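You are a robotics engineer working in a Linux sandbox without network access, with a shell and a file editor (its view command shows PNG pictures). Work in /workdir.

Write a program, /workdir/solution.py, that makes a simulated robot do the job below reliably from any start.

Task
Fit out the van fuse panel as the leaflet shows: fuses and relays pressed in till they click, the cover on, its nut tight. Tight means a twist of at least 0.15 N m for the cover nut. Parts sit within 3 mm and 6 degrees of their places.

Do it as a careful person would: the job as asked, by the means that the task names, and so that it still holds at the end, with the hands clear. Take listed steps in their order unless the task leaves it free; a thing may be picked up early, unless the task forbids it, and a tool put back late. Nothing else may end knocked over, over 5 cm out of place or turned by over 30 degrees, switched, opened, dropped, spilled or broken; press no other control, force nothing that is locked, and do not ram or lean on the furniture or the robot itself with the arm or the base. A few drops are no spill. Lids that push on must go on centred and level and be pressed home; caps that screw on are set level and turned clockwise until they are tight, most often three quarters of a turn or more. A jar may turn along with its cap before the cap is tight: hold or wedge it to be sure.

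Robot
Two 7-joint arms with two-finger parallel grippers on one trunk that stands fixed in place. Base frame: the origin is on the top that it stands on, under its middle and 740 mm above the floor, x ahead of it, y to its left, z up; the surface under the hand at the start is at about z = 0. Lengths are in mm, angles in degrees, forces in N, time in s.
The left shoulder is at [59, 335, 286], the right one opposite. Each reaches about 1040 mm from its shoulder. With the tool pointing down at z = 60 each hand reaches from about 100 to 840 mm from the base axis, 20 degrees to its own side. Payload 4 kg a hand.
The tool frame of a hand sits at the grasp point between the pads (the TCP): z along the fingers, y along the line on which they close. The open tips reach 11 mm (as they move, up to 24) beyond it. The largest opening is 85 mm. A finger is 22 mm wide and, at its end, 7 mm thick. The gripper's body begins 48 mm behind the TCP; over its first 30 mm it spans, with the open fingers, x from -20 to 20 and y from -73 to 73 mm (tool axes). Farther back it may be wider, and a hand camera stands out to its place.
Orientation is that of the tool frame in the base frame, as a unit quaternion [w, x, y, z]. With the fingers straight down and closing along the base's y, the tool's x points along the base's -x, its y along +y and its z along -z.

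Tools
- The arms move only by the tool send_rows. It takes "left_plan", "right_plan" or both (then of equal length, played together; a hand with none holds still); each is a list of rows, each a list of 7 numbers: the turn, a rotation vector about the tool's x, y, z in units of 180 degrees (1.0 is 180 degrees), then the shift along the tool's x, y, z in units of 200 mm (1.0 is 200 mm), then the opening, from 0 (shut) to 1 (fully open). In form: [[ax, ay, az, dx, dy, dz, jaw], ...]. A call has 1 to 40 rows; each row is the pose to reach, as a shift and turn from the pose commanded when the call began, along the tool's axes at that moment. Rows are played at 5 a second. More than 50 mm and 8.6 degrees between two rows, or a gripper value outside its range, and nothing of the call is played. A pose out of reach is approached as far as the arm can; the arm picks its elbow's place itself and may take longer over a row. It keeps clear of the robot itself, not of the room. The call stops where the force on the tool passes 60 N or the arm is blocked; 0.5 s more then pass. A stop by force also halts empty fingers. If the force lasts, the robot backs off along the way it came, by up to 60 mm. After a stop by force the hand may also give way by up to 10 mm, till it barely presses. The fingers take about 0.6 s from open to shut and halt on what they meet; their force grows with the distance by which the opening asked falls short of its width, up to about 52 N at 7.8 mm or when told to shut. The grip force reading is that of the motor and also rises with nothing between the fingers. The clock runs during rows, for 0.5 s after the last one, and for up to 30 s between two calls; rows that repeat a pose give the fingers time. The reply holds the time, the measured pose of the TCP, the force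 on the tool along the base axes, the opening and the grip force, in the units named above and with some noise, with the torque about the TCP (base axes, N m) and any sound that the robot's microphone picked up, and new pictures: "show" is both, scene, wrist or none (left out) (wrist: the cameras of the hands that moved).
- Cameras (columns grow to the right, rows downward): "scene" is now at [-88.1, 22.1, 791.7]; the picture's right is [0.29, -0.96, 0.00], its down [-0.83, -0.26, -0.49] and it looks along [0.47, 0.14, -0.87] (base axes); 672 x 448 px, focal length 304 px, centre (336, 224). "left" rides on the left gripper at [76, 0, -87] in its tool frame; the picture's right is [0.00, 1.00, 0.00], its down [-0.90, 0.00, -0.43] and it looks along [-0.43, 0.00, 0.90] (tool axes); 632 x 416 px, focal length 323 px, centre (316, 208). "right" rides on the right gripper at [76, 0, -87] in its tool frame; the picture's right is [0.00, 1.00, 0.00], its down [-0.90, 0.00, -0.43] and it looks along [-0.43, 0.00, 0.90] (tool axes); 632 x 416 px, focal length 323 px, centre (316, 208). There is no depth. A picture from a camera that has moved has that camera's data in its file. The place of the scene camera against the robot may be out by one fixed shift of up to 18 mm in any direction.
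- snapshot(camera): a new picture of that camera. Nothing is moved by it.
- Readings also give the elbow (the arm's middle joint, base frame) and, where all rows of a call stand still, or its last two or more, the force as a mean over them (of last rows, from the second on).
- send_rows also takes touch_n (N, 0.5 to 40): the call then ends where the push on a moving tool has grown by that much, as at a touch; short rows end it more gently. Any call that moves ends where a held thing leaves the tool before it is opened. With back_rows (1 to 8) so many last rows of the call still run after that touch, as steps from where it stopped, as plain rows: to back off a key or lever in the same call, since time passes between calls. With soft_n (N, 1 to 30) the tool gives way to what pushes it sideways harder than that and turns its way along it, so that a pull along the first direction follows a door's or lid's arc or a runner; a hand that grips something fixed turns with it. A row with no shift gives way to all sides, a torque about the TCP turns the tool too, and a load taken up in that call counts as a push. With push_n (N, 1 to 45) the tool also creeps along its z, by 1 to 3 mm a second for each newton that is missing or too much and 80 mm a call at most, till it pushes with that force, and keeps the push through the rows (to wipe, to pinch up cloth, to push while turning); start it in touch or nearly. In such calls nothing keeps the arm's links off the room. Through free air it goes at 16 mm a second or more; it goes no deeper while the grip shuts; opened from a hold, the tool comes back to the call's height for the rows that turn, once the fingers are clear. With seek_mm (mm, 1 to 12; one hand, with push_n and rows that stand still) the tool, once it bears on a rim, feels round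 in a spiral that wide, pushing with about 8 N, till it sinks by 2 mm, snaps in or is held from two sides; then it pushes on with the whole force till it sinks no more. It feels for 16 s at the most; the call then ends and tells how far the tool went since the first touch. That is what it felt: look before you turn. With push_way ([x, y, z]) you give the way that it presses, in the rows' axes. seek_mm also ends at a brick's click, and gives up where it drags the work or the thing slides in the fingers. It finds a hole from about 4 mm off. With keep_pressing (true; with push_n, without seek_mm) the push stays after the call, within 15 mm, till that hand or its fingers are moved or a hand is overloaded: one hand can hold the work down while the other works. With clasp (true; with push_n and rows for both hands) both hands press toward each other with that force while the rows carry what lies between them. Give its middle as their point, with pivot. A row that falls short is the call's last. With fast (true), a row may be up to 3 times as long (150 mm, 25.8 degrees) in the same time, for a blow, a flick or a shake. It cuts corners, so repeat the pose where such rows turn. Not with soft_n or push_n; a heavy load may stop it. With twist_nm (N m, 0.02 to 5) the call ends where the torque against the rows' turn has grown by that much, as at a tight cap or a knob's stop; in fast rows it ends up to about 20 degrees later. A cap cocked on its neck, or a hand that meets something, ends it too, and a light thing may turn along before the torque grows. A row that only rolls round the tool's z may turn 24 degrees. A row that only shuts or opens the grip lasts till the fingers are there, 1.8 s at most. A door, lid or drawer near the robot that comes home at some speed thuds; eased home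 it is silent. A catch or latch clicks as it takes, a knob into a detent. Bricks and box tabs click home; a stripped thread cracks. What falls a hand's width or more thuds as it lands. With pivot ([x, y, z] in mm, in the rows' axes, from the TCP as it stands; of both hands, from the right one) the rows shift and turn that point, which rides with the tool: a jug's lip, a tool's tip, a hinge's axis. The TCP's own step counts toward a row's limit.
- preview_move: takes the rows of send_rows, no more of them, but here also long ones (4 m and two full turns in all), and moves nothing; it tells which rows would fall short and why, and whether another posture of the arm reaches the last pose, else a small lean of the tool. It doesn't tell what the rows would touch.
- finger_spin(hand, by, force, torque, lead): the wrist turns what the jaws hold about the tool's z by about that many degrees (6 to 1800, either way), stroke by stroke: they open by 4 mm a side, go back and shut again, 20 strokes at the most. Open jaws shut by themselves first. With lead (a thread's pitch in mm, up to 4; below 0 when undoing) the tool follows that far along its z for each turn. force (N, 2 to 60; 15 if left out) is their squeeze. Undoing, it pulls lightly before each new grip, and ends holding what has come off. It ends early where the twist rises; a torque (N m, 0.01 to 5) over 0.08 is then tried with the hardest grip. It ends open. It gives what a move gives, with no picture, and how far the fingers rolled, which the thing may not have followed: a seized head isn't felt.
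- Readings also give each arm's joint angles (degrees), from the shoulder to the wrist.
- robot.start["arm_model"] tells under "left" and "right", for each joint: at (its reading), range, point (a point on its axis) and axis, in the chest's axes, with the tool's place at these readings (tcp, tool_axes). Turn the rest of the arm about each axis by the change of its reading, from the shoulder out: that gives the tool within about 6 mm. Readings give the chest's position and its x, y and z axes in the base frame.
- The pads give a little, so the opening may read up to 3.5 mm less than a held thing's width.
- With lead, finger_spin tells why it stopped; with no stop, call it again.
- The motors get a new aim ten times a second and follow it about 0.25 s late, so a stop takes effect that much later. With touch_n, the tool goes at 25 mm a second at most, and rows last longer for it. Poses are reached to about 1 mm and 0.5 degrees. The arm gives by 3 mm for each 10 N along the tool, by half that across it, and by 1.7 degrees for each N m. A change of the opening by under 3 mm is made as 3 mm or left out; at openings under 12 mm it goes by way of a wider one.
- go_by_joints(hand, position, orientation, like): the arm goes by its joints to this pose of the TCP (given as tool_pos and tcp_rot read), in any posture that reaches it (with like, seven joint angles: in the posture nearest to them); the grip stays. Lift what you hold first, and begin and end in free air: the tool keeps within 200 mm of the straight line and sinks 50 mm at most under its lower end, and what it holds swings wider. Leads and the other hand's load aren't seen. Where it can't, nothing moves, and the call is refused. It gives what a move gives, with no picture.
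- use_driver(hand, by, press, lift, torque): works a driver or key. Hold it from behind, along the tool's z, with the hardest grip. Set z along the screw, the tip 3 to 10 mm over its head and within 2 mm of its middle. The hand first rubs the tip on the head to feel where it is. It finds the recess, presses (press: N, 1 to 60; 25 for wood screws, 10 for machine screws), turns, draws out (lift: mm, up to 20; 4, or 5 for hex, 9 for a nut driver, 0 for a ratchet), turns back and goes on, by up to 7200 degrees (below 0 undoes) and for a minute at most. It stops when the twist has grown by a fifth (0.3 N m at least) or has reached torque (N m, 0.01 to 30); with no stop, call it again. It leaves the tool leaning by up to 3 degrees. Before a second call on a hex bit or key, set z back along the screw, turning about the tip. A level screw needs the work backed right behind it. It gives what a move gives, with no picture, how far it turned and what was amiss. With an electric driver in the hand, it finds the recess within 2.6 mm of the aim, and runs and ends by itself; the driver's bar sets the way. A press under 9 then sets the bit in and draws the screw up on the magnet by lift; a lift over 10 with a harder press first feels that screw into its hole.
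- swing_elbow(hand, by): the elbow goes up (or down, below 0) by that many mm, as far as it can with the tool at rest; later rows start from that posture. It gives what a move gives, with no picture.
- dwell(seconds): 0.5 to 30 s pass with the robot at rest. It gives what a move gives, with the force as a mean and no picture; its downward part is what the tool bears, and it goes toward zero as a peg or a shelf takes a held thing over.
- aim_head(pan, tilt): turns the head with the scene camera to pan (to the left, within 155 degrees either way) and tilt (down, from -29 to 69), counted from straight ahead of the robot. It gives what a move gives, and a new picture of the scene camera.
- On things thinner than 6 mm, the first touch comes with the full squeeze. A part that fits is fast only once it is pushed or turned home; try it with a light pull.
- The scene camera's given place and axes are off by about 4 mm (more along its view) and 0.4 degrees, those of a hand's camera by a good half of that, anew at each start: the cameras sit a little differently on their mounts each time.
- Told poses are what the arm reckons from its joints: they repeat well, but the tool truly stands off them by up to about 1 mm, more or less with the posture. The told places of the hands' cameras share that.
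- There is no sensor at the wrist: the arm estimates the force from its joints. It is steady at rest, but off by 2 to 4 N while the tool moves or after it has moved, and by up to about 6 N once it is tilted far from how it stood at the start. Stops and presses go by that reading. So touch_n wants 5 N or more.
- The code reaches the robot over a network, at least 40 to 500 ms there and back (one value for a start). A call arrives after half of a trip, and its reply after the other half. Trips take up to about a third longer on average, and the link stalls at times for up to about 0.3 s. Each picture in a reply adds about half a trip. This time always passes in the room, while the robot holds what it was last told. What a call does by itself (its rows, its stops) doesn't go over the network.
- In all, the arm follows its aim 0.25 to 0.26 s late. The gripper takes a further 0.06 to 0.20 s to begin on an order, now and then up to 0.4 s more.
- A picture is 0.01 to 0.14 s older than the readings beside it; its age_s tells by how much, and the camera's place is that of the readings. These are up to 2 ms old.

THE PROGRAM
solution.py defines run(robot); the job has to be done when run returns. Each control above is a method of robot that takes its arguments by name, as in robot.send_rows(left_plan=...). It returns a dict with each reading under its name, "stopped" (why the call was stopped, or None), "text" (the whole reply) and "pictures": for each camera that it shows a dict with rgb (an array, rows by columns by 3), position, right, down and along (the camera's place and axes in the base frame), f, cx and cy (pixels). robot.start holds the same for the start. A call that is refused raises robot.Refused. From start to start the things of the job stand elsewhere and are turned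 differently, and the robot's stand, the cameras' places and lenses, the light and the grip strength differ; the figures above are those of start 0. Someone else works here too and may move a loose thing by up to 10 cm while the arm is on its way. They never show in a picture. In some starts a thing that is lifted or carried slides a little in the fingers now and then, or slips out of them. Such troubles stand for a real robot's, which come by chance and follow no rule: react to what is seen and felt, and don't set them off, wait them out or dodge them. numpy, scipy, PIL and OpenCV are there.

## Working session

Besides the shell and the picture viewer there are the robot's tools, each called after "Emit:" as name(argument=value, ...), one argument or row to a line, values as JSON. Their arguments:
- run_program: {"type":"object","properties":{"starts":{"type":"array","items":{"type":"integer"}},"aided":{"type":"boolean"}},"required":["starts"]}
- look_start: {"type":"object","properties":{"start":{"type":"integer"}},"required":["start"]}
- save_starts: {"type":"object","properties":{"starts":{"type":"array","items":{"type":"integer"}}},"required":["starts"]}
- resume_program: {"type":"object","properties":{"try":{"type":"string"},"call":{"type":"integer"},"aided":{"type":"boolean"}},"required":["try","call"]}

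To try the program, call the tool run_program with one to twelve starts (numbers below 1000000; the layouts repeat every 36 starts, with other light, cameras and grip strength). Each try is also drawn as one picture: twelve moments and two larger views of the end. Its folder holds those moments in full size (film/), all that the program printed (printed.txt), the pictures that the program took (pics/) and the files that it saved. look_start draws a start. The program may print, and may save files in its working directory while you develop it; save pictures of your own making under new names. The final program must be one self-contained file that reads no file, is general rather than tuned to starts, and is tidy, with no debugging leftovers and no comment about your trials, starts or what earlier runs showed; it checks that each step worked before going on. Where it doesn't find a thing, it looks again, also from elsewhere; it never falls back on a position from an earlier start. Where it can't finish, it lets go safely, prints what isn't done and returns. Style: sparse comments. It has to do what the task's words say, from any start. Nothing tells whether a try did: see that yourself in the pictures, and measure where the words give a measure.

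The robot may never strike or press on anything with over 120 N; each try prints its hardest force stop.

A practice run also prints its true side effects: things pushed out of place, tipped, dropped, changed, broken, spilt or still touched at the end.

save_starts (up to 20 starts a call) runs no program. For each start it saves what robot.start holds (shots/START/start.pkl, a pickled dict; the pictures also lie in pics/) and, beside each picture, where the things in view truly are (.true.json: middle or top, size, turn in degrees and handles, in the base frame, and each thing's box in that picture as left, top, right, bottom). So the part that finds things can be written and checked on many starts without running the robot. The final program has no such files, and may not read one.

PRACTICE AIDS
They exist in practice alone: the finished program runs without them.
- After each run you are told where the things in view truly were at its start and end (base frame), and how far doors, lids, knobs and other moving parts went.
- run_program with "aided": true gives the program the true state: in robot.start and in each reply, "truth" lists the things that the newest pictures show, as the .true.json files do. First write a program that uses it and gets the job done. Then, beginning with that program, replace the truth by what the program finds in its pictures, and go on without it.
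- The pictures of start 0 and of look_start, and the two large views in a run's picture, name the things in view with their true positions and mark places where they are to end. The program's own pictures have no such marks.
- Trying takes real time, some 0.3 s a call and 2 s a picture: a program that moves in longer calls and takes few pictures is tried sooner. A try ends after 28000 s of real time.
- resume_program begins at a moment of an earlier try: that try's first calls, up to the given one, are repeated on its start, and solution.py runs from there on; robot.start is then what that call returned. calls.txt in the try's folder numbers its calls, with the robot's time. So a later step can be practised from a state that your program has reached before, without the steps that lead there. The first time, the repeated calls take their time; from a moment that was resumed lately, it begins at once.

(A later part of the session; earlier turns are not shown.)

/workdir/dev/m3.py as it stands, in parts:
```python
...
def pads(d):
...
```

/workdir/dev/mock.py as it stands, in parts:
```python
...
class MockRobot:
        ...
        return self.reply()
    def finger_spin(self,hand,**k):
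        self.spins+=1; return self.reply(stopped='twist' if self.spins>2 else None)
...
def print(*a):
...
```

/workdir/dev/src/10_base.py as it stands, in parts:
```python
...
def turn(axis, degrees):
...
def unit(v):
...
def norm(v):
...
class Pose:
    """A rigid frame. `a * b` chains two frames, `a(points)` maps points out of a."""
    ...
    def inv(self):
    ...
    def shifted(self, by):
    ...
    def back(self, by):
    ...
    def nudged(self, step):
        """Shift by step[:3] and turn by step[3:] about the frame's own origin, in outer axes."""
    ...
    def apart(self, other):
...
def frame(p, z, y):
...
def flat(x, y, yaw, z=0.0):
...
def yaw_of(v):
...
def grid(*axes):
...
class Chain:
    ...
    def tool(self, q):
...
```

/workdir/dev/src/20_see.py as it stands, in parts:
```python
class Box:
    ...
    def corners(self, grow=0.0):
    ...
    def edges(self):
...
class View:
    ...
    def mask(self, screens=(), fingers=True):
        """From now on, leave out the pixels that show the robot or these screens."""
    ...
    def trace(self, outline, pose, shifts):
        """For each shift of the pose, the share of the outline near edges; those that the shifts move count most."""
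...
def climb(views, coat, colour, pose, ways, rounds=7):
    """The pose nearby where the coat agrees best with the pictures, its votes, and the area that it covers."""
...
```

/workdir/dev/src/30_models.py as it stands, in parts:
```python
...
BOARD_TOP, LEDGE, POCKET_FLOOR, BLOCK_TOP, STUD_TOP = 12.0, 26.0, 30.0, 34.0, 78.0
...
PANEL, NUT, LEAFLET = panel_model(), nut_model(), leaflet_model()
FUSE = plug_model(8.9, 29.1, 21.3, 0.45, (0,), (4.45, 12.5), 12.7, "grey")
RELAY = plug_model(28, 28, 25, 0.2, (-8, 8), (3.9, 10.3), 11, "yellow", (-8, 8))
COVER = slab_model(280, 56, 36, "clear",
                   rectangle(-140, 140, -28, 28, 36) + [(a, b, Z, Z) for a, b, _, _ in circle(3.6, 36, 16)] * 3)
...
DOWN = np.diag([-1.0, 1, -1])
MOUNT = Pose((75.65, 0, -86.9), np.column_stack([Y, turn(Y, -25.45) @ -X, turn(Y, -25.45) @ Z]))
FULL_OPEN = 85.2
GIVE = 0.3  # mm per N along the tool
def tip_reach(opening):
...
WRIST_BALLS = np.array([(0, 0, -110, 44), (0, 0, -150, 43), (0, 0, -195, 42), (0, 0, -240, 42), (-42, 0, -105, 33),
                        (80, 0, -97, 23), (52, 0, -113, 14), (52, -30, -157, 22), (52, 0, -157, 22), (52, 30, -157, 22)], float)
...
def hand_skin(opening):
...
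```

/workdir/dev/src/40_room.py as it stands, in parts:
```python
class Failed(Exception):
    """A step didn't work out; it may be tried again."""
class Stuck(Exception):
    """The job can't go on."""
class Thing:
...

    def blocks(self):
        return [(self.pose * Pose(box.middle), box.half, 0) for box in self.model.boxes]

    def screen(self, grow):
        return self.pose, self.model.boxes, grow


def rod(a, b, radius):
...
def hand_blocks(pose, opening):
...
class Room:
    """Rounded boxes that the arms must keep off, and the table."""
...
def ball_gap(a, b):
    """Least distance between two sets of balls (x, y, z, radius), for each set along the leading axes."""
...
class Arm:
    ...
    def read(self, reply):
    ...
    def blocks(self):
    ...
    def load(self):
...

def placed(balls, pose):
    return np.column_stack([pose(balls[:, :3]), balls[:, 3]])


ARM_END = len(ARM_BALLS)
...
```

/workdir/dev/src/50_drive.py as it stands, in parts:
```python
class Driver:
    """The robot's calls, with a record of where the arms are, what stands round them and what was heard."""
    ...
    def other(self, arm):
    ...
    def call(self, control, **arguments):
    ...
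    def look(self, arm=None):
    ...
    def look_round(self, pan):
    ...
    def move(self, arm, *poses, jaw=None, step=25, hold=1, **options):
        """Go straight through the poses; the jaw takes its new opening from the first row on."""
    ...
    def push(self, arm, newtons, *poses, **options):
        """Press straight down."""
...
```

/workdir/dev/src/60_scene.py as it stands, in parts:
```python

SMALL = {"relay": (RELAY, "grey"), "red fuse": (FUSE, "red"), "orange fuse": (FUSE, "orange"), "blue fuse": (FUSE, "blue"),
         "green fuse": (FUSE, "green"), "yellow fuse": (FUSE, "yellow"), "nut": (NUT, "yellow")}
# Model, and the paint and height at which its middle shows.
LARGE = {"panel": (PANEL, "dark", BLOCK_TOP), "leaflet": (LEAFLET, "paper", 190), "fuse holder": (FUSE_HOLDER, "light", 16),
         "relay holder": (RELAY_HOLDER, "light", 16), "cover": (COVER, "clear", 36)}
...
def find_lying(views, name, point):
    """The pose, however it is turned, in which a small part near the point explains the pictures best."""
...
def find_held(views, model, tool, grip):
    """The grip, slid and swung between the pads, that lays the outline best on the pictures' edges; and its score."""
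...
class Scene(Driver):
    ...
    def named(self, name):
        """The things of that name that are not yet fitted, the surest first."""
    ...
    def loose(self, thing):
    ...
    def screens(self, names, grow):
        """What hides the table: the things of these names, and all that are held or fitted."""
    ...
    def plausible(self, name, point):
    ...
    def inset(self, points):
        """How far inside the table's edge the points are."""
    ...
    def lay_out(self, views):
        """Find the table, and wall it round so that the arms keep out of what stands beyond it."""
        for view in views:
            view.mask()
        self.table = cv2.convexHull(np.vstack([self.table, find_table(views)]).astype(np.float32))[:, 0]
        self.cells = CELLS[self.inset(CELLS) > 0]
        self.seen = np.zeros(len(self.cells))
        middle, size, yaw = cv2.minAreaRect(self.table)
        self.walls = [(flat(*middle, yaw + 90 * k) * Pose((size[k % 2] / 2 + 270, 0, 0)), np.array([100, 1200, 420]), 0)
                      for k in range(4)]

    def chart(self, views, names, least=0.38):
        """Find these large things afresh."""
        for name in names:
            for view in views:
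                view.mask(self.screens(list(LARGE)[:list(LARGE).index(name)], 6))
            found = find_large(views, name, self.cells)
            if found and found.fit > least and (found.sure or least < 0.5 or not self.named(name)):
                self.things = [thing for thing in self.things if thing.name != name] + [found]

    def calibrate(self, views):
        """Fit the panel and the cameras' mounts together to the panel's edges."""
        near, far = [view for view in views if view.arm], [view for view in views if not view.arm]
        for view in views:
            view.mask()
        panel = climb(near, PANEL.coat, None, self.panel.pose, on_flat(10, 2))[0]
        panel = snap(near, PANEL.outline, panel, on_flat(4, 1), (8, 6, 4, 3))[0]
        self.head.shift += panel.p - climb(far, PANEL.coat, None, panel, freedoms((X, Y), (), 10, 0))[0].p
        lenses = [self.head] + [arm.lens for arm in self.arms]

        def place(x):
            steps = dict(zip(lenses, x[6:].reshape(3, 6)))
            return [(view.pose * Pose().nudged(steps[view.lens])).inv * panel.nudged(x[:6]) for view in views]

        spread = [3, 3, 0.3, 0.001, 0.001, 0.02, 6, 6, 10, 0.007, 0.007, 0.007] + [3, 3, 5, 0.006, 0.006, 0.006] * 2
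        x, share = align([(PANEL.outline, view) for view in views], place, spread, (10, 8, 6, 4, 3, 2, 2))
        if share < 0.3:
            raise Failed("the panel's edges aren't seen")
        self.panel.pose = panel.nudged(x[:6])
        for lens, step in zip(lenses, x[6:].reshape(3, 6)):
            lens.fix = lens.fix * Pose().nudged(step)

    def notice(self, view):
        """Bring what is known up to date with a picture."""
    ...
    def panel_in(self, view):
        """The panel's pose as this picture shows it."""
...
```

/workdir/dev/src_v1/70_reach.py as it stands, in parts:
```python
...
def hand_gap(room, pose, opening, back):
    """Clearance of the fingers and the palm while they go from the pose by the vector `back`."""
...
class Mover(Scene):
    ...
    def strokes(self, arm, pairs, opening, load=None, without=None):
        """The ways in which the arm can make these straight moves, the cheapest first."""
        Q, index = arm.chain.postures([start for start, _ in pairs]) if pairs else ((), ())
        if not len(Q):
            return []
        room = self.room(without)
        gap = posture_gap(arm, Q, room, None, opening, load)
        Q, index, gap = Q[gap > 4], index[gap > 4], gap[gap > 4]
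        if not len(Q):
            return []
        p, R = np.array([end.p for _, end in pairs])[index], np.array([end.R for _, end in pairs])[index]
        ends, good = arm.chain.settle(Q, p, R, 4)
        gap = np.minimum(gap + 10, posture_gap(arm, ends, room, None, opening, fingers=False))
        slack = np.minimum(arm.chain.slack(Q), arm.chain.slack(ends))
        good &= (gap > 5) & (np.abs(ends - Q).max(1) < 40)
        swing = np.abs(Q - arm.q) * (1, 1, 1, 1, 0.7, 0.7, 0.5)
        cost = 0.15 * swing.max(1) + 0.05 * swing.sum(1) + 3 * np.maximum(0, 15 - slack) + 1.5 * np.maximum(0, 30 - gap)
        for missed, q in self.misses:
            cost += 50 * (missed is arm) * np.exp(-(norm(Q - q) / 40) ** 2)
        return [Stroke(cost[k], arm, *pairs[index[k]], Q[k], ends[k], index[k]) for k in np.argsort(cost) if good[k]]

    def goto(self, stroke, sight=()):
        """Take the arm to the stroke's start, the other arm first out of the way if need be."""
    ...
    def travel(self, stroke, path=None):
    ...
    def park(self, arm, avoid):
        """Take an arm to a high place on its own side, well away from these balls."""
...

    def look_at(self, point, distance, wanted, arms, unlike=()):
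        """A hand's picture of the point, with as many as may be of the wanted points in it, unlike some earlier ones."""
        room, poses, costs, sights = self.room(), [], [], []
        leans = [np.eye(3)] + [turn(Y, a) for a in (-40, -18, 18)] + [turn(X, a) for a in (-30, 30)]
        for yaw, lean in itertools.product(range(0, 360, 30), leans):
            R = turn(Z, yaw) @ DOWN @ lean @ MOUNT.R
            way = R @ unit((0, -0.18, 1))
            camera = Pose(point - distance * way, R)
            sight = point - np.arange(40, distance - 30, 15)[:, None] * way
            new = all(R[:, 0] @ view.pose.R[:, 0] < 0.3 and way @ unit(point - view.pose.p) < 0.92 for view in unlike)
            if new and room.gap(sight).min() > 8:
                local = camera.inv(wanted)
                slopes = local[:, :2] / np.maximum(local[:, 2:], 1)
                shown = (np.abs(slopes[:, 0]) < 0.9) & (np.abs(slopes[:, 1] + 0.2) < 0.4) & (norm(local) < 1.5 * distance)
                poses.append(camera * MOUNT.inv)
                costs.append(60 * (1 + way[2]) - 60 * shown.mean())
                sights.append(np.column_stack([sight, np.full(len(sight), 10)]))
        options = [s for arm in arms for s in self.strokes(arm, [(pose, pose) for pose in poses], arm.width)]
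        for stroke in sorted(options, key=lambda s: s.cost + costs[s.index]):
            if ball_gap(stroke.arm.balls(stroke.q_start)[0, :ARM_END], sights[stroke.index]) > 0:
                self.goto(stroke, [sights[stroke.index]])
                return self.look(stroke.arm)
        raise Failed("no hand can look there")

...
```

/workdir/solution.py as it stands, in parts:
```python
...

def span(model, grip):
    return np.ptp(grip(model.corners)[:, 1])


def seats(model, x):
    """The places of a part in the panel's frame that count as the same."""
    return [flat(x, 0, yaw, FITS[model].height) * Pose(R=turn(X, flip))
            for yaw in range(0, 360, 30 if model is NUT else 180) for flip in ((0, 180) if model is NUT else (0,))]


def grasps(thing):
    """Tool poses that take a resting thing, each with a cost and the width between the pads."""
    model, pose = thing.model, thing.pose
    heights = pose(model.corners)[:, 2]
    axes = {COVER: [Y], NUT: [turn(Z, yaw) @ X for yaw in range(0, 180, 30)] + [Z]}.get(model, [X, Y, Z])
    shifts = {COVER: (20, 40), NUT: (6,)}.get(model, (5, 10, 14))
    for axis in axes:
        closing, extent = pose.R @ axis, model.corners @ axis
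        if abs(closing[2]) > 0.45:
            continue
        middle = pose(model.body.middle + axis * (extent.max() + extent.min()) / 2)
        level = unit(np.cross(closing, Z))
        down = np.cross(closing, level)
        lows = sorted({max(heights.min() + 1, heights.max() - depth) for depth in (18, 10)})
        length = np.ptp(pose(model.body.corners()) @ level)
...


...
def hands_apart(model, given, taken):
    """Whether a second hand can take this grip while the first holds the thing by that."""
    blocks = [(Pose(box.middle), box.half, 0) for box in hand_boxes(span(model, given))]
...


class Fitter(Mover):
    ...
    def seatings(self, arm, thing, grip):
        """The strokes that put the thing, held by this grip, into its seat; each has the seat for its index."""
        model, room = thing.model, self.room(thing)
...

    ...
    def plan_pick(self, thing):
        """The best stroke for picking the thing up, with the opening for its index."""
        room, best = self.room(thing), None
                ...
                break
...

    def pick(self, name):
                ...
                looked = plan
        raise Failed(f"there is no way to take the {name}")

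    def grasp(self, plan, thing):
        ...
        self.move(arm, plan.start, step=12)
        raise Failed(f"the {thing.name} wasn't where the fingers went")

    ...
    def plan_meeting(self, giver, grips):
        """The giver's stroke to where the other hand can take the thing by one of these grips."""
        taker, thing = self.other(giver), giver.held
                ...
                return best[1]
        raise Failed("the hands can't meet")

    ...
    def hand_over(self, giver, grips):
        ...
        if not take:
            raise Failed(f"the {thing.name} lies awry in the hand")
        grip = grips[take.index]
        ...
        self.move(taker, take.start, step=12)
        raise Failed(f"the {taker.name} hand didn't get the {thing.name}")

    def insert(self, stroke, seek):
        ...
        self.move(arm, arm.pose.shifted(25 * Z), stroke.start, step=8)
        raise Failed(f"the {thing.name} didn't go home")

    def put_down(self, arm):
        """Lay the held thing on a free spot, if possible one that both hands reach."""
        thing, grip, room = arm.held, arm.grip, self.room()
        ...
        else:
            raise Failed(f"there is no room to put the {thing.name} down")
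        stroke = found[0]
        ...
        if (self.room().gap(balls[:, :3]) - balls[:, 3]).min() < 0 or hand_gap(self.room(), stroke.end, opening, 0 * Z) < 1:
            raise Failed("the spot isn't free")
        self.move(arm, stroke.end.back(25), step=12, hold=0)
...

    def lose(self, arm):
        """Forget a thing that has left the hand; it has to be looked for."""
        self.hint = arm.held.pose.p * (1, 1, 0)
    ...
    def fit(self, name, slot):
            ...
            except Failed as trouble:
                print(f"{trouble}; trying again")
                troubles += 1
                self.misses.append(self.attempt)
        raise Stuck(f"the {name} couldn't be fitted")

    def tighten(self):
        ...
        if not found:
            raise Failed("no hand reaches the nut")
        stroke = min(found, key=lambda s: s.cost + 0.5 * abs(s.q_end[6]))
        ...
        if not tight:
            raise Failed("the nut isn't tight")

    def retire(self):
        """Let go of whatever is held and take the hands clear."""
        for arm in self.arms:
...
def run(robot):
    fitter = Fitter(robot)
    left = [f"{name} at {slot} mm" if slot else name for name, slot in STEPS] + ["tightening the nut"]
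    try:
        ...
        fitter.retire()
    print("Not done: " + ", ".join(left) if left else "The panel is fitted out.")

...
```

```bash
cd /workdir/dev/src; python3 - <<'E'
def sub(f,a,b,n=1):
    s=open(f).read(); assert s.count(a)>=1,(f,a); open(f,'w').write(s.replace(a,b,n))
sub('60_scene.py','if found and found.fit > least and (found.sure or least < 0.5 or not self.named(name)):','if found and found.fit > least:')
f='70_reach.py'
sub(f,'''        for missed, q in self.misses:''','''        cost += 30 * (Q[:, 1] < 0)  # with the shoulder turned over, the way to other postures is long
        for missed, q in self.misses:''')
s=open(f).read()
s=s[:s.index('    def look_at(self')]+'''    def look_at(self, point, distance, wanted, unlike=(), arms=None):
        """A hand's picture of the point, with as many as may be of the wanted points in it, unlike some earlier ones."""
        holder, poses, costs, sights = self.holder, [], [], []
        room = self.room(extra=holder.blocks() if holder else ())
        leans = [np.eye(3)] + [turn(Y, a) for a in (-40, -18, 18, 36)] + [turn(X, a) for a in (-30, 30)]
        for yaw, lean in itertools.product(range(0, 360, 30), leans):
            R = turn(Z, yaw) @ DOWN @ lean @ MOUNT.R
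            way = R @ unit((0, -0.18, 1))
            camera = Pose(point - distance * way, R)
            sight = point - np.arange(40, distance - 30, 15)[:, None] * way
            alike = max([way @ unit(point - view.pose.p) for view in unlike], default=0)
            if alike < 0.92 and all(R[:, 0] @ view.pose.R[:, 0] < 0.3 for view in unlike) and room.gap(sight).min() > 8:
                local = camera.inv(wanted)
                slopes = local[:, :2] / np.maximum(local[:, 2:], 1)
                shown = (np.abs(slopes[:, 0]) < 0.9) & (np.abs(slopes[:, 1] + 0.2) < 0.4) & (norm(local) < 1.5 * distance)
                poses.append(camera * MOUNT.inv)
                costs.append(90 * abs(alike) if holder else 60 * (1 + way[2]) - 60 * shown.mean())
                sights.append(np.column_stack([sight, np.full(len(sight), 10)]))
        options = [stroke for arm in arms or self.arms if arm is not holder
                   for stroke in self.strokes(arm, [(pose, pose) for pose in poses], arm.width)]
        for stroke in sorted(options, key=lambda s: s.cost + costs[s.index]):
            balls = stroke.arm.balls(stroke.q_start)[0]
            if ball_gap(balls[:ARM_END], sights[stroke.index]) < 0:
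                continue
            if not holder:
                self.goto(stroke, [sights[stroke.index]])
            elif ball_gap(balls, holder.balls(holder.q, load=holder.load())[0]) > 22:
                self.travel(stroke)
            else:
                continue
            return self.look(stroke.arm)
        raise Failed("no hand can look there")

    def look_over(self, point, distances, wanted, arms=None):
        """Pictures of the point from several sides, as far as they can be had."""
        views = []
        for distance in distances:
            try:
                views.append(self.look_at(point, distance, wanted, views, arms))
            except Failed:
                self.misses.append(self.attempt)
        return views

    def survey(self):
        """Find the table and the large things, calibrate the cameras on the panel, and note the parts in view."""
        pictures = self.robot.start["pictures"]
        views = [self.view(pictures["scene"])] + [self.view(pictures[arm.name], arm) for arm in self.arms]
        for arm in self.arms:
            self.move(arm, arm.aim.shifted(120 * Z))
        views += [self.look(arm) for arm in (None, *self.arms)]
        for pans in ((), (0,), (-45, 45)):
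            views += [self.look_round(pan) for pan in pans]
            self.lay_out(views)
            self.chart(views, LARGE)
            if not self.named("panel") or not (self.named("leaflet") or len(pans) > 1):
                continue
            for arm in self.arms:
                views += self.look_over(self.panel.pose(BLOCK_TOP * Z), (270, 220, 220), self.panel.pose(PANEL.corners), [arm])
            if self.calibrate(views):
                self.chart(views, list(LARGE)[1:])
                for view in views[3:]:
                    self.notice(view)
                return
        raise Stuck("the panel isn't found")

    def scan(self):
        """Take the arms aside and look over the whole table with the head."""
        for arm in self.arms:
            with contextlib.suppress(Failed):
                self.park(arm, np.array([(250, 0, 200, 250)]))
        views = [self.look_round(pan) for pan in (-60, 60, 0)]
        self.lay_out(views)
        self.refuted = []
        for view in views:
            self.notice(view)

    def study(self, name, point):
        """Measure what lies at the point from several sides, or learn that it isn't a thing of that name."""
        cover = name == "cover"
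        views = self.look_over(point, (300, 300) if cover else (190, 190, 190), [point])
        self.things = [thing for thing in self.things
                       if thing not in self.named(name) or norm((thing.pose.p - point)[:2]) > 25]
        if views and cover:
            self.chart(views, [name], 0.5)
        elif views:
            for view in views:
                view.mask(self.screens((), 1))
            thing = find_lying(views, name, point)
            if thing.fit > 0.55:
                thing.studied = True
                self.things = [thing] + [t for t in self.things if t.name not in SMALL or not self.loose(t)
                                         or norm(t.pose.p - thing.pose.p) > (25 if t.name == name else 10)]
        self.refuted.append((name, point))

    def find(self, name, near):
        """Make sure that a thing of that name is known; the hands look for it, beginning near the given point."""
        for count in range(1, 70):
            guesses = [point for guessed, point in self.guesses if guessed == name and self.plausible(name, point)]
            if self.named(name):
                return
            if guesses:
                self.study(name, min(guesses, key=lambda point: norm(point - near)))
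                continue
            if count % 25 == 0 or self.seen.min() > 0.65:
                self.scan()
                continue
            want = np.maximum(0.65 - self.seen, 0) + 6 * np.maximum(0.25 - self.seen, 0)
            want *= (self.room().gap(self.cells + 70 * Z) > 0) / (1 + (norm(self.cells - near) / 350) ** 2)
            best = (want ** 0.5 * (np.exp(-(cdist(self.cells, self.cells) / 90) ** 2) @ want)).argmax()
            around = norm(self.cells - self.cells[best])
            for view in self.look_over(self.cells[best], [320], self.cells[(around < 300) & (want >= 0.2 * want[best])]):
                self.notice(view)
            self.seen[around < 45] = 1
        raise Stuck(f"the {name} isn't found")

    def gauge(self, view, doubt):
        """Check that the thing lies in the hand as reckoned. If not, measure how it lies, with both hands' cameras."""
        arm, thing, views = view.arm, view.arm.held, [view]
        view.mask(fingers=False)
        nearby = grid(*[np.linspace(-0.8, 0.8, 5)] * 2) @ view.tool.R.T[::2]
        if not doubt and view.trace(thing.model.outline, view.tool * arm.grip, nearby).max() > 0.6:
            return
        with contextlib.suppress(Failed):
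            views.append(self.look_at(thing.pose.p, 220, [thing.pose.p], views))
            self.park(self.other(arm), np.vstack([arm.balls(arm.q)[0], (*thing.pose.p, 80)]))
        self.keep(arm)
        grip, score = find_held(views, thing.model, view.tool, arm.grip)
        if score < 0.4:
            raise Failed(f"the {thing.name} isn't seen in the hand")
        arm.grip, thing.pose = grip, arm.pose * grip

    def keep(self, arm):
        if not arm.holds():
            raise Failed(f"the {arm.held.name} has slipped")
'''
open(f,'w').write(s)
sub('60_scene.py','''        """Fit the panel and the cameras' mounts together to the panel's edges."""''','''        """Fit the panel and the cameras' mounts together to the panel's edges; tells whether that worked."""''')
sub('60_scene.py','''        for view in views:
            view.mask()
        panel = climb(near''','''        if not near:
            return False
        for view in views:
            view.mask()
        panel = climb(near''')
sub('60_scene.py','''            raise Failed("the panel's edges aren't seen")
''','''            return False
''')
sub('60_scene.py','''            lens.fix = lens.fix * Pose().nudged(step)
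''','''            lens.fix = lens.fix * Pose().nudged(step)
        return True
''')
sub('40_room.py','''    def blocks(self):
        return hand_blocks(self.pose, self.width)
''','''    def blocks(self):
        return hand_blocks(self.pose, self.width)

    def holds(self):
        width = span(self.held.model, self.grip)
        return max(self.jaw + 1.5, width - 5) < self.width < width + 3
''')
sub('40_room.py','''def placed(balls, pose):''','''def span(model, grip):
    return np.ptp(grip(model.corners)[:, 1])


def placed(balls, pose):''')
E
cat > 80_job.py <<'E'


# The leaflet's steps: what goes where along the panel.
STEPS = [("yellow fuse", -72), ("green fuse", -48), ("yellow fuse", -24), ("orange fuse", 24), ("red fuse", 48),
         ("blue fuse", 72), ("relay", -112), ("relay", 112), ("cover", 0), ("nut", 0)]
# Height when seated, how far above that it stops if it misses its hole, and the play that frees it from the fingers.
Fit = collections.namedtuple("Fit", "height rim play")
FITS = {FUSE: Fit(POCKET_FLOOR + 10.65, 12.7, 4.3), RELAY: Fit(POCKET_FLOOR + 12.5, 11, 6),
        COVER: Fit(LEDGE, 18, 14), NUT: Fit(STUD_TOP - 3, 10, 9)}
NUT_TWIST, NUT_LEAD = 0.3, 1.0


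def seats(model, x):
    """The places of a part in the panel's frame that count as the same."""
    return [flat(x, 0, yaw, FITS[model].height) * Pose(R=turn(X, flip))
            for yaw in range(0, 360, 30 if model is NUT else 180) for flip in ((0, 180) if model is NUT else (0,))]


def grasps(thing):
    """Tool poses that take a resting thing, each with a cost and the width between the pads."""
    model, pose = thing.model, thing.pose
    heights = pose(model.corners)[:, 2]
    axes = {COVER: [Y], NUT: [turn(Z, yaw) @ X for yaw in range(0, 180, 30)] + [Z]}.get(model, [X, Y, Z])
    shifts = {COVER: (20, 40), NUT: (6,)}.get(model, (5, 10, 14))
    for axis in axes:
        closing, extent = pose.R @ axis, model.corners @ axis
        if abs(closing[2]) > 0.6:
            continue
        middle = pose(model.body.middle + axis * (extent.max() + extent.min()) / 2)
        level = unit(np.cross(closing, Z))
        down = np.cross(closing, level)
        lows = sorted({max(heights.min() + 1, heights.max() - depth) for depth in (18, 10)})
        length = np.ptp(pose(model.body.corners()) @ level)
        for tilt, shift, low in itertools.product(range(-45, 46, 15), (0, *shifts, *np.negative(shifts)), lows):
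            a = np.radians(tilt)
            way = np.cos(a) * down + np.sin(a) * level
            tip = middle + (shift + 11 * np.sign(a) * (np.cos(a) - np.cos(2 * a))) * level
            tip += down * (low + 11 * abs(np.sin(a)) + 7 * abs(closing[2]) - middle[2]) / down[2]
            cost = 0.7 * abs(tilt) + 45 * abs(shift) / shifts[-1] + 4 * (low - lows[0]) + 60 * abs(closing[2])
            if abs(shift) < length / 2 + 4:
                for side in (closing, -closing):
                    yield cost, frame(tip, way, side).back(tip_reach(np.ptp(extent))), np.ptp(extent)


def head_grips(model, tilt):
    """Grips from the head's side, by which a fuse or relay can be set in."""
    overlap = 9 if model is FUSE else 11
    for side, a in itertools.product((X, -X, Y, -Y), np.radians(sorted({tilt, -tilt}))):
        level = np.cross(side, Z)
        tip = (model.body.half[2] - overlap + 5 * abs(np.sin(a))) * Z + 8 * np.sin(a) * level
        yield frame(tip, np.sin(a) * level - np.cos(a) * Z, side).back(tip_reach(2 * abs(model.body.half @ side))).inv


def hands_apart(model, given, taken):
    """Whether a second hand can take this grip while the first holds the thing by that."""
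    first, second = Room(hand_blocks(Pose(), span(model, given))), given * taken.inv
    skin = second(hand_skin(round(span(model, taken) + 12)))
    balls = placed(WRIST_BALLS, second)
    return first.gap(np.vstack([skin, skin - 25 * second.R[:, 2]]), 10).min() > 1.5 \
        and (first.gap(balls[:, :3]) - balls[:, 3]).min() > 8


class Fitter(Mover):
    """Does the job. `slot` is the place along the panel that is being fitted, `hint` where its part was last known."""

    def __init__(self, robot):
        super().__init__(robot)
        self.slot, self.hint = None, None

    def seatings(self, arm, thing, grip):
        """The strokes that put the thing, held by this grip, into its seat; each has the seat for its index."""
        model, room = thing.model, self.room(thing)
        opening, lift = span(model, grip) + FITS[model].play, (100 if model is COVER else 80) * Z
        ends = [(seat, self.panel.pose * seat * grip.inv) for seat in seats(model, self.slot)]
        ends = [(seat, end, hand_gap(room, end, opening, lift)) for seat, end in ends if end.R[2, 2] < -0.8]
        ends = [(seat, end, 10 * max(0, 2 - gap)) for seat, end, gap in ends if gap > -1]
        found = self.strokes(arm, [(end.shifted(lift), end) for _, end, _ in ends], opening, placed(model.balls, grip), thing)
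        return sorted((s._replace(cost=s.cost + ends[s.index][2], index=ends[s.index][0]) for s in found), key=lambda s: s.cost)

    def taker_grips(self, taker, thing):
        """The most upright grips by which this hand could set the thing in, each with its cost."""
        for tilt in (0, 15, 30) if thing.model in (FUSE, RELAY) else ():
            grips = [(strokes[0].cost + tilt, grip) for grip in head_grips(thing.model, tilt)
                     if (strokes := self.seatings(taker, thing, grip))]
            if grips:
                return grips
        return []

    def plan_pick(self, thing):
        """The best stroke for picking the thing up, with the opening for its index."""
        room, best = self.room(thing), None
        ready = {arm: self.taker_grips(self.other(arm), thing) for arm in self.arms}
        candidates = list(grasps(thing))
        for least, most in ((0, 25), (25, 50), (50, 999)):
            if best and best.cost < least + 130:
                break
            clear = []
            for cost, end, width in candidates:
                for play in (14, 6) if least <= cost < most else ():
                    gap = hand_gap(room, end, min(width + play, FULL_OPEN), -80 * end.R[:, 2])
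                    if gap > 1.5:
                        clear.append((cost + 4 * (14 - play) + 4 * max(0, 2.4 - gap), end, width + play))
                        break
            for arm in self.arms:
                found = self.strokes(arm, [(end.back(80), end) for _, end, _ in clear], max(arm.width, 44), None, thing)
                cheapest = {stroke.index: stroke for stroke in reversed(found)}.values()
                for stroke in sorted(cheapest, key=lambda s: s.cost + clear[s.index][0]):
                    cost, grip = stroke.cost + clear[stroke.index][0], stroke.end.inv * thing.pose
                    if best and cost >= best.cost:
                        break
                    if not self.seatings(arm, thing, grip):
                        cost += min([20 + 0.4 * extra for extra, taken in ready[arm] if hands_apart(thing.model, grip, taken)],
                                    default=280)
                    if not best or cost < best.cost:
                        best = stroke._replace(cost=cost, index=clear[stroke.index][2])
        return best

    def pick(self, name):
        hover = None
        for _ in range(10):
            self.find(name, self.hint)
            plans = [(self.plan_pick(thing), thing) for thing in self.named(name)[:2]]
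            plan, thing = min(plans, key=lambda p: p[0].cost + 300 * max(0, 0.4 - p[1].sharp * p[1].fit) if p[0] else 1e9)
            self.hint = thing.pose.p
            there = plan and hover and hover.arm is plan.arm and np.abs(plan.q_start - plan.arm.q).max() < 45 \
                and np.less(hover.start.apart(plan.start), (35, 32)).all()
            if there and (thing.sure or thing.studied):
                return self.grasp(plan, thing)
            if plan and not there:
                self.goto(plan)
                self.notice(self.look(plan.arm))
                hover = plan
            elif thing.studied:
                break
            else:
                self.study(name, thing.pose.p)
                hover = None
        raise Failed(f"there is no way to take the {name}")

    def grasp(self, plan, thing):
        arm, grip = plan.arm, plan.end.inv * thing.pose
        width, thing.studied = span(thing.model, grip), False
        self.move(arm, plan.start, plan.end.back(45), jaw=plan.index, step=12, hold=0)
        self.move(arm, plan.end, step=5, touch_n=10)
        if arm.pose.apart(plan.end)[0] < 3:
            self.move(arm, jaw=width - 3 if thing.model is COVER else 0, hold=3)
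            arm.held, arm.grip = thing, arm.pose.inv * thing.pose
            arm.grip.p[1] = grip.p[1]
            if arm.holds():
                self.move(arm, arm.aim.shifted(10 * Z), plan.start, step=10)
                return
            arm.held = None
            self.move(arm, jaw=plan.index, hold=3)
        self.move(arm, plan.start, step=12)
        raise Failed(f"the {thing.name} wasn't where the fingers went")

    def plan_meeting(self, giver, grips):
        """The giver's stroke to where the other hand can take the thing by one of these grips."""
        taker, thing = self.other(giver), giver.held
        side = np.sign(giver.chain.points[0, 1])
        upright = frame((0, 0, 0), Z, np.cross(Z, giver.grip.R[2] + 0.01 * X)).R.T
        for z in (150, 260, 380):
            turns = [turn(Z, yaw - 90 * side) @ turn(Y, lean) @ upright for yaw, lean in grid((-60, -30, 0, 30, 60), (30, 55, 85))]
            places = [Pose((x, y, z), R) for x, y in grid((240, 340, 440), (-110, 0, 110)) for R in turns]
            gives = self.strokes(giver, [(end.back(60), end) for end in (place * giver.grip.inv for place in places)],
                                 giver.width + 14, giver.load())
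            gives = list({stroke.index: stroke for stroke in reversed(gives)}.values())[::-1][:45]
            best = None
            for extra, grip in grips:
                ends = [places[give.index] * grip.inv for give in gives]
                for take in self.strokes(taker, [(end.back(60), end) for end in ends], span(thing.model, grip) + 12):
                    cost = extra + take.cost + gives[take.index].cost
                    if (not best or cost < best[0]) and self.arms_apart(gives[take.index], take):
                        best = cost, gives[take.index]
            if best:
                return best[1]
        raise Failed("the hands can't meet")

    @staticmethod
    def arms_apart(one, other):
        a, b = (s.arm.balls([s.q_start, s.q_end]).transpose(1, 0, 2) for s in (one, other))
        return min(ball_gap(p[:ARM_END].reshape(-1, 4), q.reshape(-1, 4)) for p, q in ((a, b), (b, a))) > 25

    def hand_over(self, giver, grips, doubt):
        taker, thing = self.other(giver), giver.held
        give = self.plan_meeting(giver, grips)
        self.goto(give._replace(start=give.end, q_start=give.q_end))
        self.keep(giver)
        self.gauge(self.look(giver), doubt)
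        grips = [(extra, grip) for extra, grip in grips if hands_apart(thing.model, giver.grip, grip)]
        opening = max([span(thing.model, grip) + 12 for _, grip in grips], default=0)
        takes = self.strokes(taker, [(end.back(60), end) for end in (thing.pose * grip.inv for _, grip in grips)], opening)
        takes.sort(key=lambda take: take.cost + grips[take.index][0])
        take = next((take for take in takes if self.arms_apart(give, take)), None)
        if not take:
            raise Failed(f"the {thing.name} lies awry in the hand")
        grip = grips[take.index][1]
        width = span(thing.model, grip)
        self.travel(take)
        self.move(taker, take.end.back(25), jaw=width + 12, step=10, hold=3)
        self.move(taker, take.end, step=5, touch_n=10)
        if taker.pose.apart(take.end)[0] < 3 and giver.holds():
            self.move(taker, jaw=0, hold=3)
            if abs(taker.width - width) < 3:
                giver.held, taker.held, taker.grip = None, thing, grip
                self.move(giver, jaw=giver.width + 14, hold=3)
                self.move(giver, give.start, step=12)
                return
            self.move(taker, jaw=width + 12, hold=3)
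        self.move(taker, take.start, step=12)
        raise Failed(f"the {taker.name} hand didn't get the {thing.name}")

    def insert(self, stroke, troubles):
        arm, thing = stroke.arm, stroke.arm.held
        fit, plug = FITS[thing.model], thing.model in (FUSE, RELAY)
        self.goto(stroke)
        self.keep(arm)
        view = self.look(arm)
        seat = self.panel_in(view) * stroke.index
        if thing.model is not COVER:
            self.gauge(view, troubles > 0)
        home, opening = seat * arm.grip.inv, arm.width + fit.play
        if hand_gap(self.room(), home, opening, 60 * Z) < -1.5 or home.apart(stroke.end)[1] > 20:
            raise Failed(f"the {thing.name} lies awry in the hand")

        def height():
            return arm.pose.p[2] - home.p[2]

        self.move(arm, home.shifted(stroke.start.p - stroke.end.p), home.shifted((fit.rim + 9) * Z), step=12)
        self.keep(arm)
        self.snapped = False
        self.move(arm, home, step=2, touch_n=7)
        if height() > fit.rim - 3.5:
            self.push(arm, 15 if plug else 7, hold=7)
        if height() > fit.rim - 3.5:
            self.push(arm, 15 if plug else 7, hold=4, seek_mm=4 + 1.5 * troubles)
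        if height() < fit.rim - 3.5 and plug and not self.snapped:
            self.push(arm, 33, hold=8)
        elif 2.5 < height() < fit.rim - 3.5 and not plug:
            rocked = [arm.aim.nudged(np.r_[0, 0, 0, 0, 0, np.radians(a)]) for a in (0, 0.7, 1.4, 0.7, 0, -0.7, -1.4, -0.7, 0)]
            self.push(arm, 8, *rocked, hold=3)
        if not self.snapped and height() > (fit.rim - 3.5 if plug else 2.5):
            self.move(arm, arm.pose.shifted(25 * Z), stroke.start, step=8)
            raise Failed(f"the {thing.name} didn't go home")
        self.move(arm, arm.pose.shifted(-1.2 * Z * plug), step=5)
        self.move(arm, jaw=opening, hold=3)
        arm.held, thing.pose = None, seat
        self.move(arm, arm.aim.shifted(25 * Z), step=10)
        thing.fitted = not plug or self.snapped or self.press(arm, thing)
        self.move(arm, stroke.start, step=12)
        if not thing.fitted:
            raise Failed(f"the {thing.name} doesn't click")

    def feel(self, arm, point):
        """Come down on the point with the shut fingers' end; gives how far above it they touch something."""
        R = arm.aim.R
        end = Pose(point - R @ (-11 * np.clip(5 * R[2, 0], -1, 1), 0, tip_reach(0)), R)
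        self.move(arm, end.shifted(16 * Z), jaw=0, step=10, hold=4)
        self.move(arm, end.shifted(-3 * Z), step=2, touch_n=8)
        return lambda: arm.pose.p[2] - end.p[2]

    def press(self, arm, thing):
        """Press a fuse or relay home by its head; tells whether it is."""
        for newtons in (45, 45, 54):
            height = self.feel(arm, thing.pose(thing.model.body.half * Z))
            if height() > -2:
                self.push(arm, 45, hold=9)
            if height() > -2 and not self.snapped:
                self.move(arm, arm.aim.shifted(GIVE * (45 - newtons) * Z), step=1, hold=3)
            left = height()
            self.move(arm, arm.pose.shifted(15 * Z), step=8)
            if self.snapped or left < -2:
                break
        return self.snapped or abs(left) < 1

    def put_down(self, arm):
        """Lay the held thing on a free spot, if possible one that both hands reach."""
        thing, grip, room = arm.held, arm.grip, self.room()
        model, opening = thing.model, min(arm.width + 14, FULL_OPEN)
        flips = [np.eye(3), turn(Z, 180)] + [turn(X, 180)] * (model is NUT)
        R = min((model.rests[0][0] @ flip @ grip.R.T for flip in flips), key=lambda R: R[2, 2])
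        R = turn(np.cross(R[:, 2], -Z) + 1e-9, max(0, np.degrees(np.arccos(np.clip(-R[2, 2], -1, 1))) - 45)) @ R
        lowest = (np.vstack([grip(model.corners), hand_skin(round(arm.width))]) @ R[2]).min()
        reach = cdist(self.cells, [a.foot[0].p * (1, 1, 0) for a in self.arms])
        costs = (np.maximum(340 - reach, 0) + np.maximum(reach - 600, 0)).sum(1) + 0.1 * norm(self.cells - thing.pose.p)
        costs += 4 * np.maximum(85 - room.gap(self.cells + 8 * Z), 0) + 4 * np.maximum(90 - self.inset(self.cells), 0)
        costs += 100 * np.maximum(0.6 - self.seen, 0) + 300 * (norm(self.cells - self.hint) < 60)
        for _ in range(25):
            spot = self.cells[costs.argmin()]
            costs[norm(self.cells - spot) < 50] = np.inf
            ends = []
            for yaw in range(0, 360, 30 if model is not COVER else 15):
                turned = turn(Z, yaw) @ R
                end = Pose(spot - (turned @ grip.p) * (1, 1, 0) + (1.5 - lowest) * Z, turned)
                balls = placed(model.balls, end * grip)
                if (room.gap(balls[:, :3]) - balls[:, 3]).min() > 4 and self.inset(balls).min() > 45 \
                        and hand_gap(room, end, opening + 10, -80 * turned[:, 2]) > 2.5:
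                    ends.append(end)
            found = self.strokes(arm, [(end.back(80), end) for end in ends], opening, arm.load())
            if found:
                break
        else:
            raise Failed(f"there is no room to put the {thing.name} down")
        stroke = found[0]
        self.goto(stroke)
        self.notice(self.look(arm))
        balls = placed(model.balls, stroke.end * grip)
        if (self.room().gap(balls[:, :3]) - balls[:, 3]).min() < 0 or hand_gap(self.room(), stroke.end, opening, 0 * Z) < 1:
            raise Failed("the spot isn't free")
        self.move(arm, stroke.end.back(25), step=12, hold=0)
        self.move(arm, stroke.end, step=3, touch_n=8)
        self.move(arm, jaw=opening, hold=3)
        arm.held, thing.sharp, self.hint = None, 0.3, thing.pose.p
        self.move(arm, stroke.start, step=12)

    def lose(self, arm):
        """Forget a thing that has left the hand; it has to be looked for."""
        self.hint = arm.held.pose.p * (1, 1, 0)
        self.things.remove(arm.held)
        arm.held, self.seen[:], self.refuted = None, 0, []
        self.move(arm, jaw=60, hold=3)
        self.notice(self.look(arm))
        self.notice(self.look())

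    def fit(self, name, slot):
        self.slot, self.hint, self.misses, troubles = slot, self.panel.pose.p, [], 0
        for _ in range(40):
            arm = self.holder
            try:
                if arm and not arm.holds():
                    self.call("dwell", seconds=1.5)
                if arm is None:
                    self.pick(name)
                elif arm.width < arm.jaw + 1.5:
                    self.lose(arm)
                elif troubles > (0 if name == "cover" else 2) or not arm.holds():
                    self.put_down(arm)
                elif strokes := self.seatings(arm, arm.held, arm.grip):
                    return self.insert(strokes[0], troubles)
                elif grips := [(extra, grip) for extra, grip in self.taker_grips(self.other(arm), arm.held)
                               if hands_apart(arm.held.model, arm.grip, grip)]:
                    self.hand_over(arm, grips, troubles > 0)
                else:
                    self.put_down(arm)
                troubles = 0
            except Failed as trouble:
                print(f"{trouble}; trying again")
                troubles += 1
                self.misses.append(self.attempt)
        raise Stuck(f"the {name} couldn't be fitted")

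    def tighten(self):
        nut = next(thing for thing in self.things if thing.name == "nut" and thing.fitted)
        ends = [Pose(nut.pose.p + (tip_reach(24.4) - 3) * Z, turn(Z, yaw) @ DOWN) for yaw in range(0, 360, 30)]
        found = [s for arm in self.arms for s in self.strokes(arm, [(end.back(70), end) for end in ends], 40, None, nut)]
        if not found:
            raise Failed("no hand reaches the nut")
        stroke = min(found, key=lambda s: s.cost + 0.5 * abs(s.q_end[6]))
        arm = stroke.arm
        self.goto(stroke, [(*stroke.end((0, 0, -120)), 125)])
        stud = self.panel_in(self.look(arm)).p
        end = Pose((*stud[:2], stroke.end.p[2]), stroke.end.R)
        self.move(arm, end.back(25), jaw=38, step=12, hold=2)
        self.move(arm, end, step=4, touch_n=10)
        tight = False
        while not tight and arm.pose.p[2] - tip_reach(24.4) > LEDGE + 37.5:
            reply = self.call("finger_spin", hand=arm.name, by=720, force=20, torque=NUT_TWIST, lead=NUT_LEAD)
            tight = "twist" in (reply["stopped"] or "")
            if reply["stopped"] and not tight:
                break
        arm.aim = arm.pose
        self.move(arm, jaw=40, hold=3)
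        self.move(arm, arm.aim.shifted(70 * Z), step=12)
        if not tight:
            raise Failed("the nut isn't tight")

    def retire(self):
        """Let go of whatever is held and take the hands clear."""
        for arm in self.arms:
            try:
                if arm.held:
                    self.put_down(arm)
                self.park(arm, np.array([(*self.panel.pose.p, 200)]))
            except Failed as trouble:
                print(trouble)


def run(robot):
    fitter = Fitter(robot)
    left = [f"{name} at {slot} mm" if slot else name for name, slot in STEPS] + ["tightening the nut"]
    try:
        fitter.survey()
        for step in STEPS:
            fitter.fit(*step)
            left.pop(0)
        fitter.tighten()
        left.pop(0)
    except (Failed, Stuck) as trouble:
        print(trouble)
    if fitter.named("panel"):
        fitter.retire()
    print("Not done: " + ", ".join(left) if left else "The panel is fitted out.")
E
cat > ../exp/spin.py <<'E'

def run(robot):
    D=Driver(robot); arm=D.arms[1]
    def s(**k):
        r=D.call('finger_spin',hand='right',force=20,torque=0.3,lead=1,**k); print(k,'q',arm.q,'yaw',yaw_of(arm.pose.R[:,0]),'p',arm.pose.p,'w',arm.width,'t',r['clock'],[l for l in r['text'].split('\n') if l.startswith(('fingers','strokes','stopped'))])
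    print('q',arm.q,'yaw',yaw_of(arm.pose.R[:,0]),arm.pose.p)
    for by in (40,40,90,90,140,140,200): s(by=by)
E
cd ..; ./mk.sh spin
```

```text
(no output)
```

Emit:
resume_program(
  try="019_start3",
  call=530,
  aided=true,
)

```text
start 3: the program ran to its end; ended at 1357 s after 7 calls; force stops 0; side effects: none; picture: runs/020_start3/film.png
truly, at the start (base frame, mm): fuse cover middle [336.0, -214.0, 18.0], turned 110.0 degrees; green fuse middle [293.0, 184.0, 5.0], turned -173.0 degrees; yellow fuse middle [69.0, -61.0, 5.0], turned 3.0 degrees; orange fuse middle [407.0, 178.0, 5.0], turned 135.0 degrees; red fuse middle [326.0, 27.0, 5.0], turned 119.0 degrees; blue fuse middle [392.0, 24.0, 5.0], turned -134.0 degrees; plug-in relay middle [221.0, -321.0, 14.0], turned -167.0 degrees; cover nut middle [227.0, 182.0, 7.0], turned -46.0 degrees; leaflet middle [581.0, -92.0, 133.0], turned -97.0 degrees; brown fuse middle [160.0, 300.0, 20.0], turned -90.0 degrees; relay holder middle [160.0, -310.0, 8.0], turned -90.0 degrees; fuse holder middle [160.0, 300.0, 8.0], turned -90.0 degrees
truly, at the end (base frame, mm): fuse cover middle [197.0, -47.0, 63.0], turned -87.0 degrees; yellow fuse middle [195.0, -26.0, 34.0], turned 90.0 degrees; green fuse middle [195.0, -2.0, 34.0], turned 90.0 degrees; yellow fuse middle [196.0, 22.0, 34.0], turned -90.0 degrees; orange fuse middle [195.0, -74.0, 34.0], turned 90.0 degrees; red fuse middle [195.0, -98.0, 34.0], turned 90.0 degrees; blue fuse middle [195.0, -122.0, 34.0], turned -90.0 degrees; plug-in relay middle [195.0, -162.0, 37.0], turned -90.0 degrees; plug-in relay middle [196.0, 62.0, 37.0], turned -90.0 degrees; cover nut middle [196.0, -51.0, 88.0], turned -57.0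 degrees; relay holder middle [160.0, -310.0, 8.0], turned -90.0 degrees; brown fuse middle [160.0, 300.0, 20.0], turned -90.0 degrees; fuse holder middle [160.0, 300.0, 8.0], turned -90.0 degrees; leaflet middle [581.0, -92.0, 133.0], turned -97.0 degrees
q [  16.5   41.7  -70.7  126.3 -127.   -51.9   -0.8] yaw -60.0011921020432 [195.3 -49.2 103.7]
{'by': 40} q [  21.8   33.   -58.2  126.8 -137.   -42.8  -29.6] yaw -99.9778588881768 p [195.1 -50.2 104.8] w 36.4 t 1271.3 ['fingers rolled: 40.0', 'strokes: 1']
{'by': 40} q [  28.7   28.3  -47.1  126.8 -146.   -38.4  -60.1] yaw -140.12199211570493 p [195.1 -50.1 104.4] w 36.4 t 1276.8 ['fingers rolled: 40.0', 'strokes: 1']
{'by': 90} q [  45.1   22.2  -24.3  127.4 -163.3  -33.2 -131.8] yaw 129.94539847872306 p [195.3 -50.3 105.3] w 36.0 t 1284.7 ['fingers rolled: 90.0', 'strokes: 2']
{'by': 90} q [  50.6   21.3  -16.9  127.4 -169.   -32.7 -155.6] yaw 100.13947085303444 p [195.1 -50.3 105.3] w 36.0 t 1298.6 ['fingers rolled: 90.0', 'strokes: 2']
{'by': 140} q [  41.2   23.3  -28.9  126.6 -161.1  -34.8 -123.9] yaw 140.01348455614317 p [195.7 -50.6 105.9] w 36.4 t 1321.8 ['fingers rolled: 140.0', 'strokes: 3']
{'by': 140} q [  45.3   22.1  -23.5  127.1 -164.6  -33.8 -140. ] yaw 120.25458070249542 p [195.7 -51.1 106. ] w 36.4 t 1338.1 ['fingers rolled: 140.0', 'strokes: 2']
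{'by': 200} q [  50.4   21.3  -16.9  127.1 -169.4  -33.3 -154.7] yaw 100.30162022241893 p [195.6 -50.7 105.7] w 36.0 t 1357.0 ['fingers rolled: 200.0', 'strokes: 2']
```

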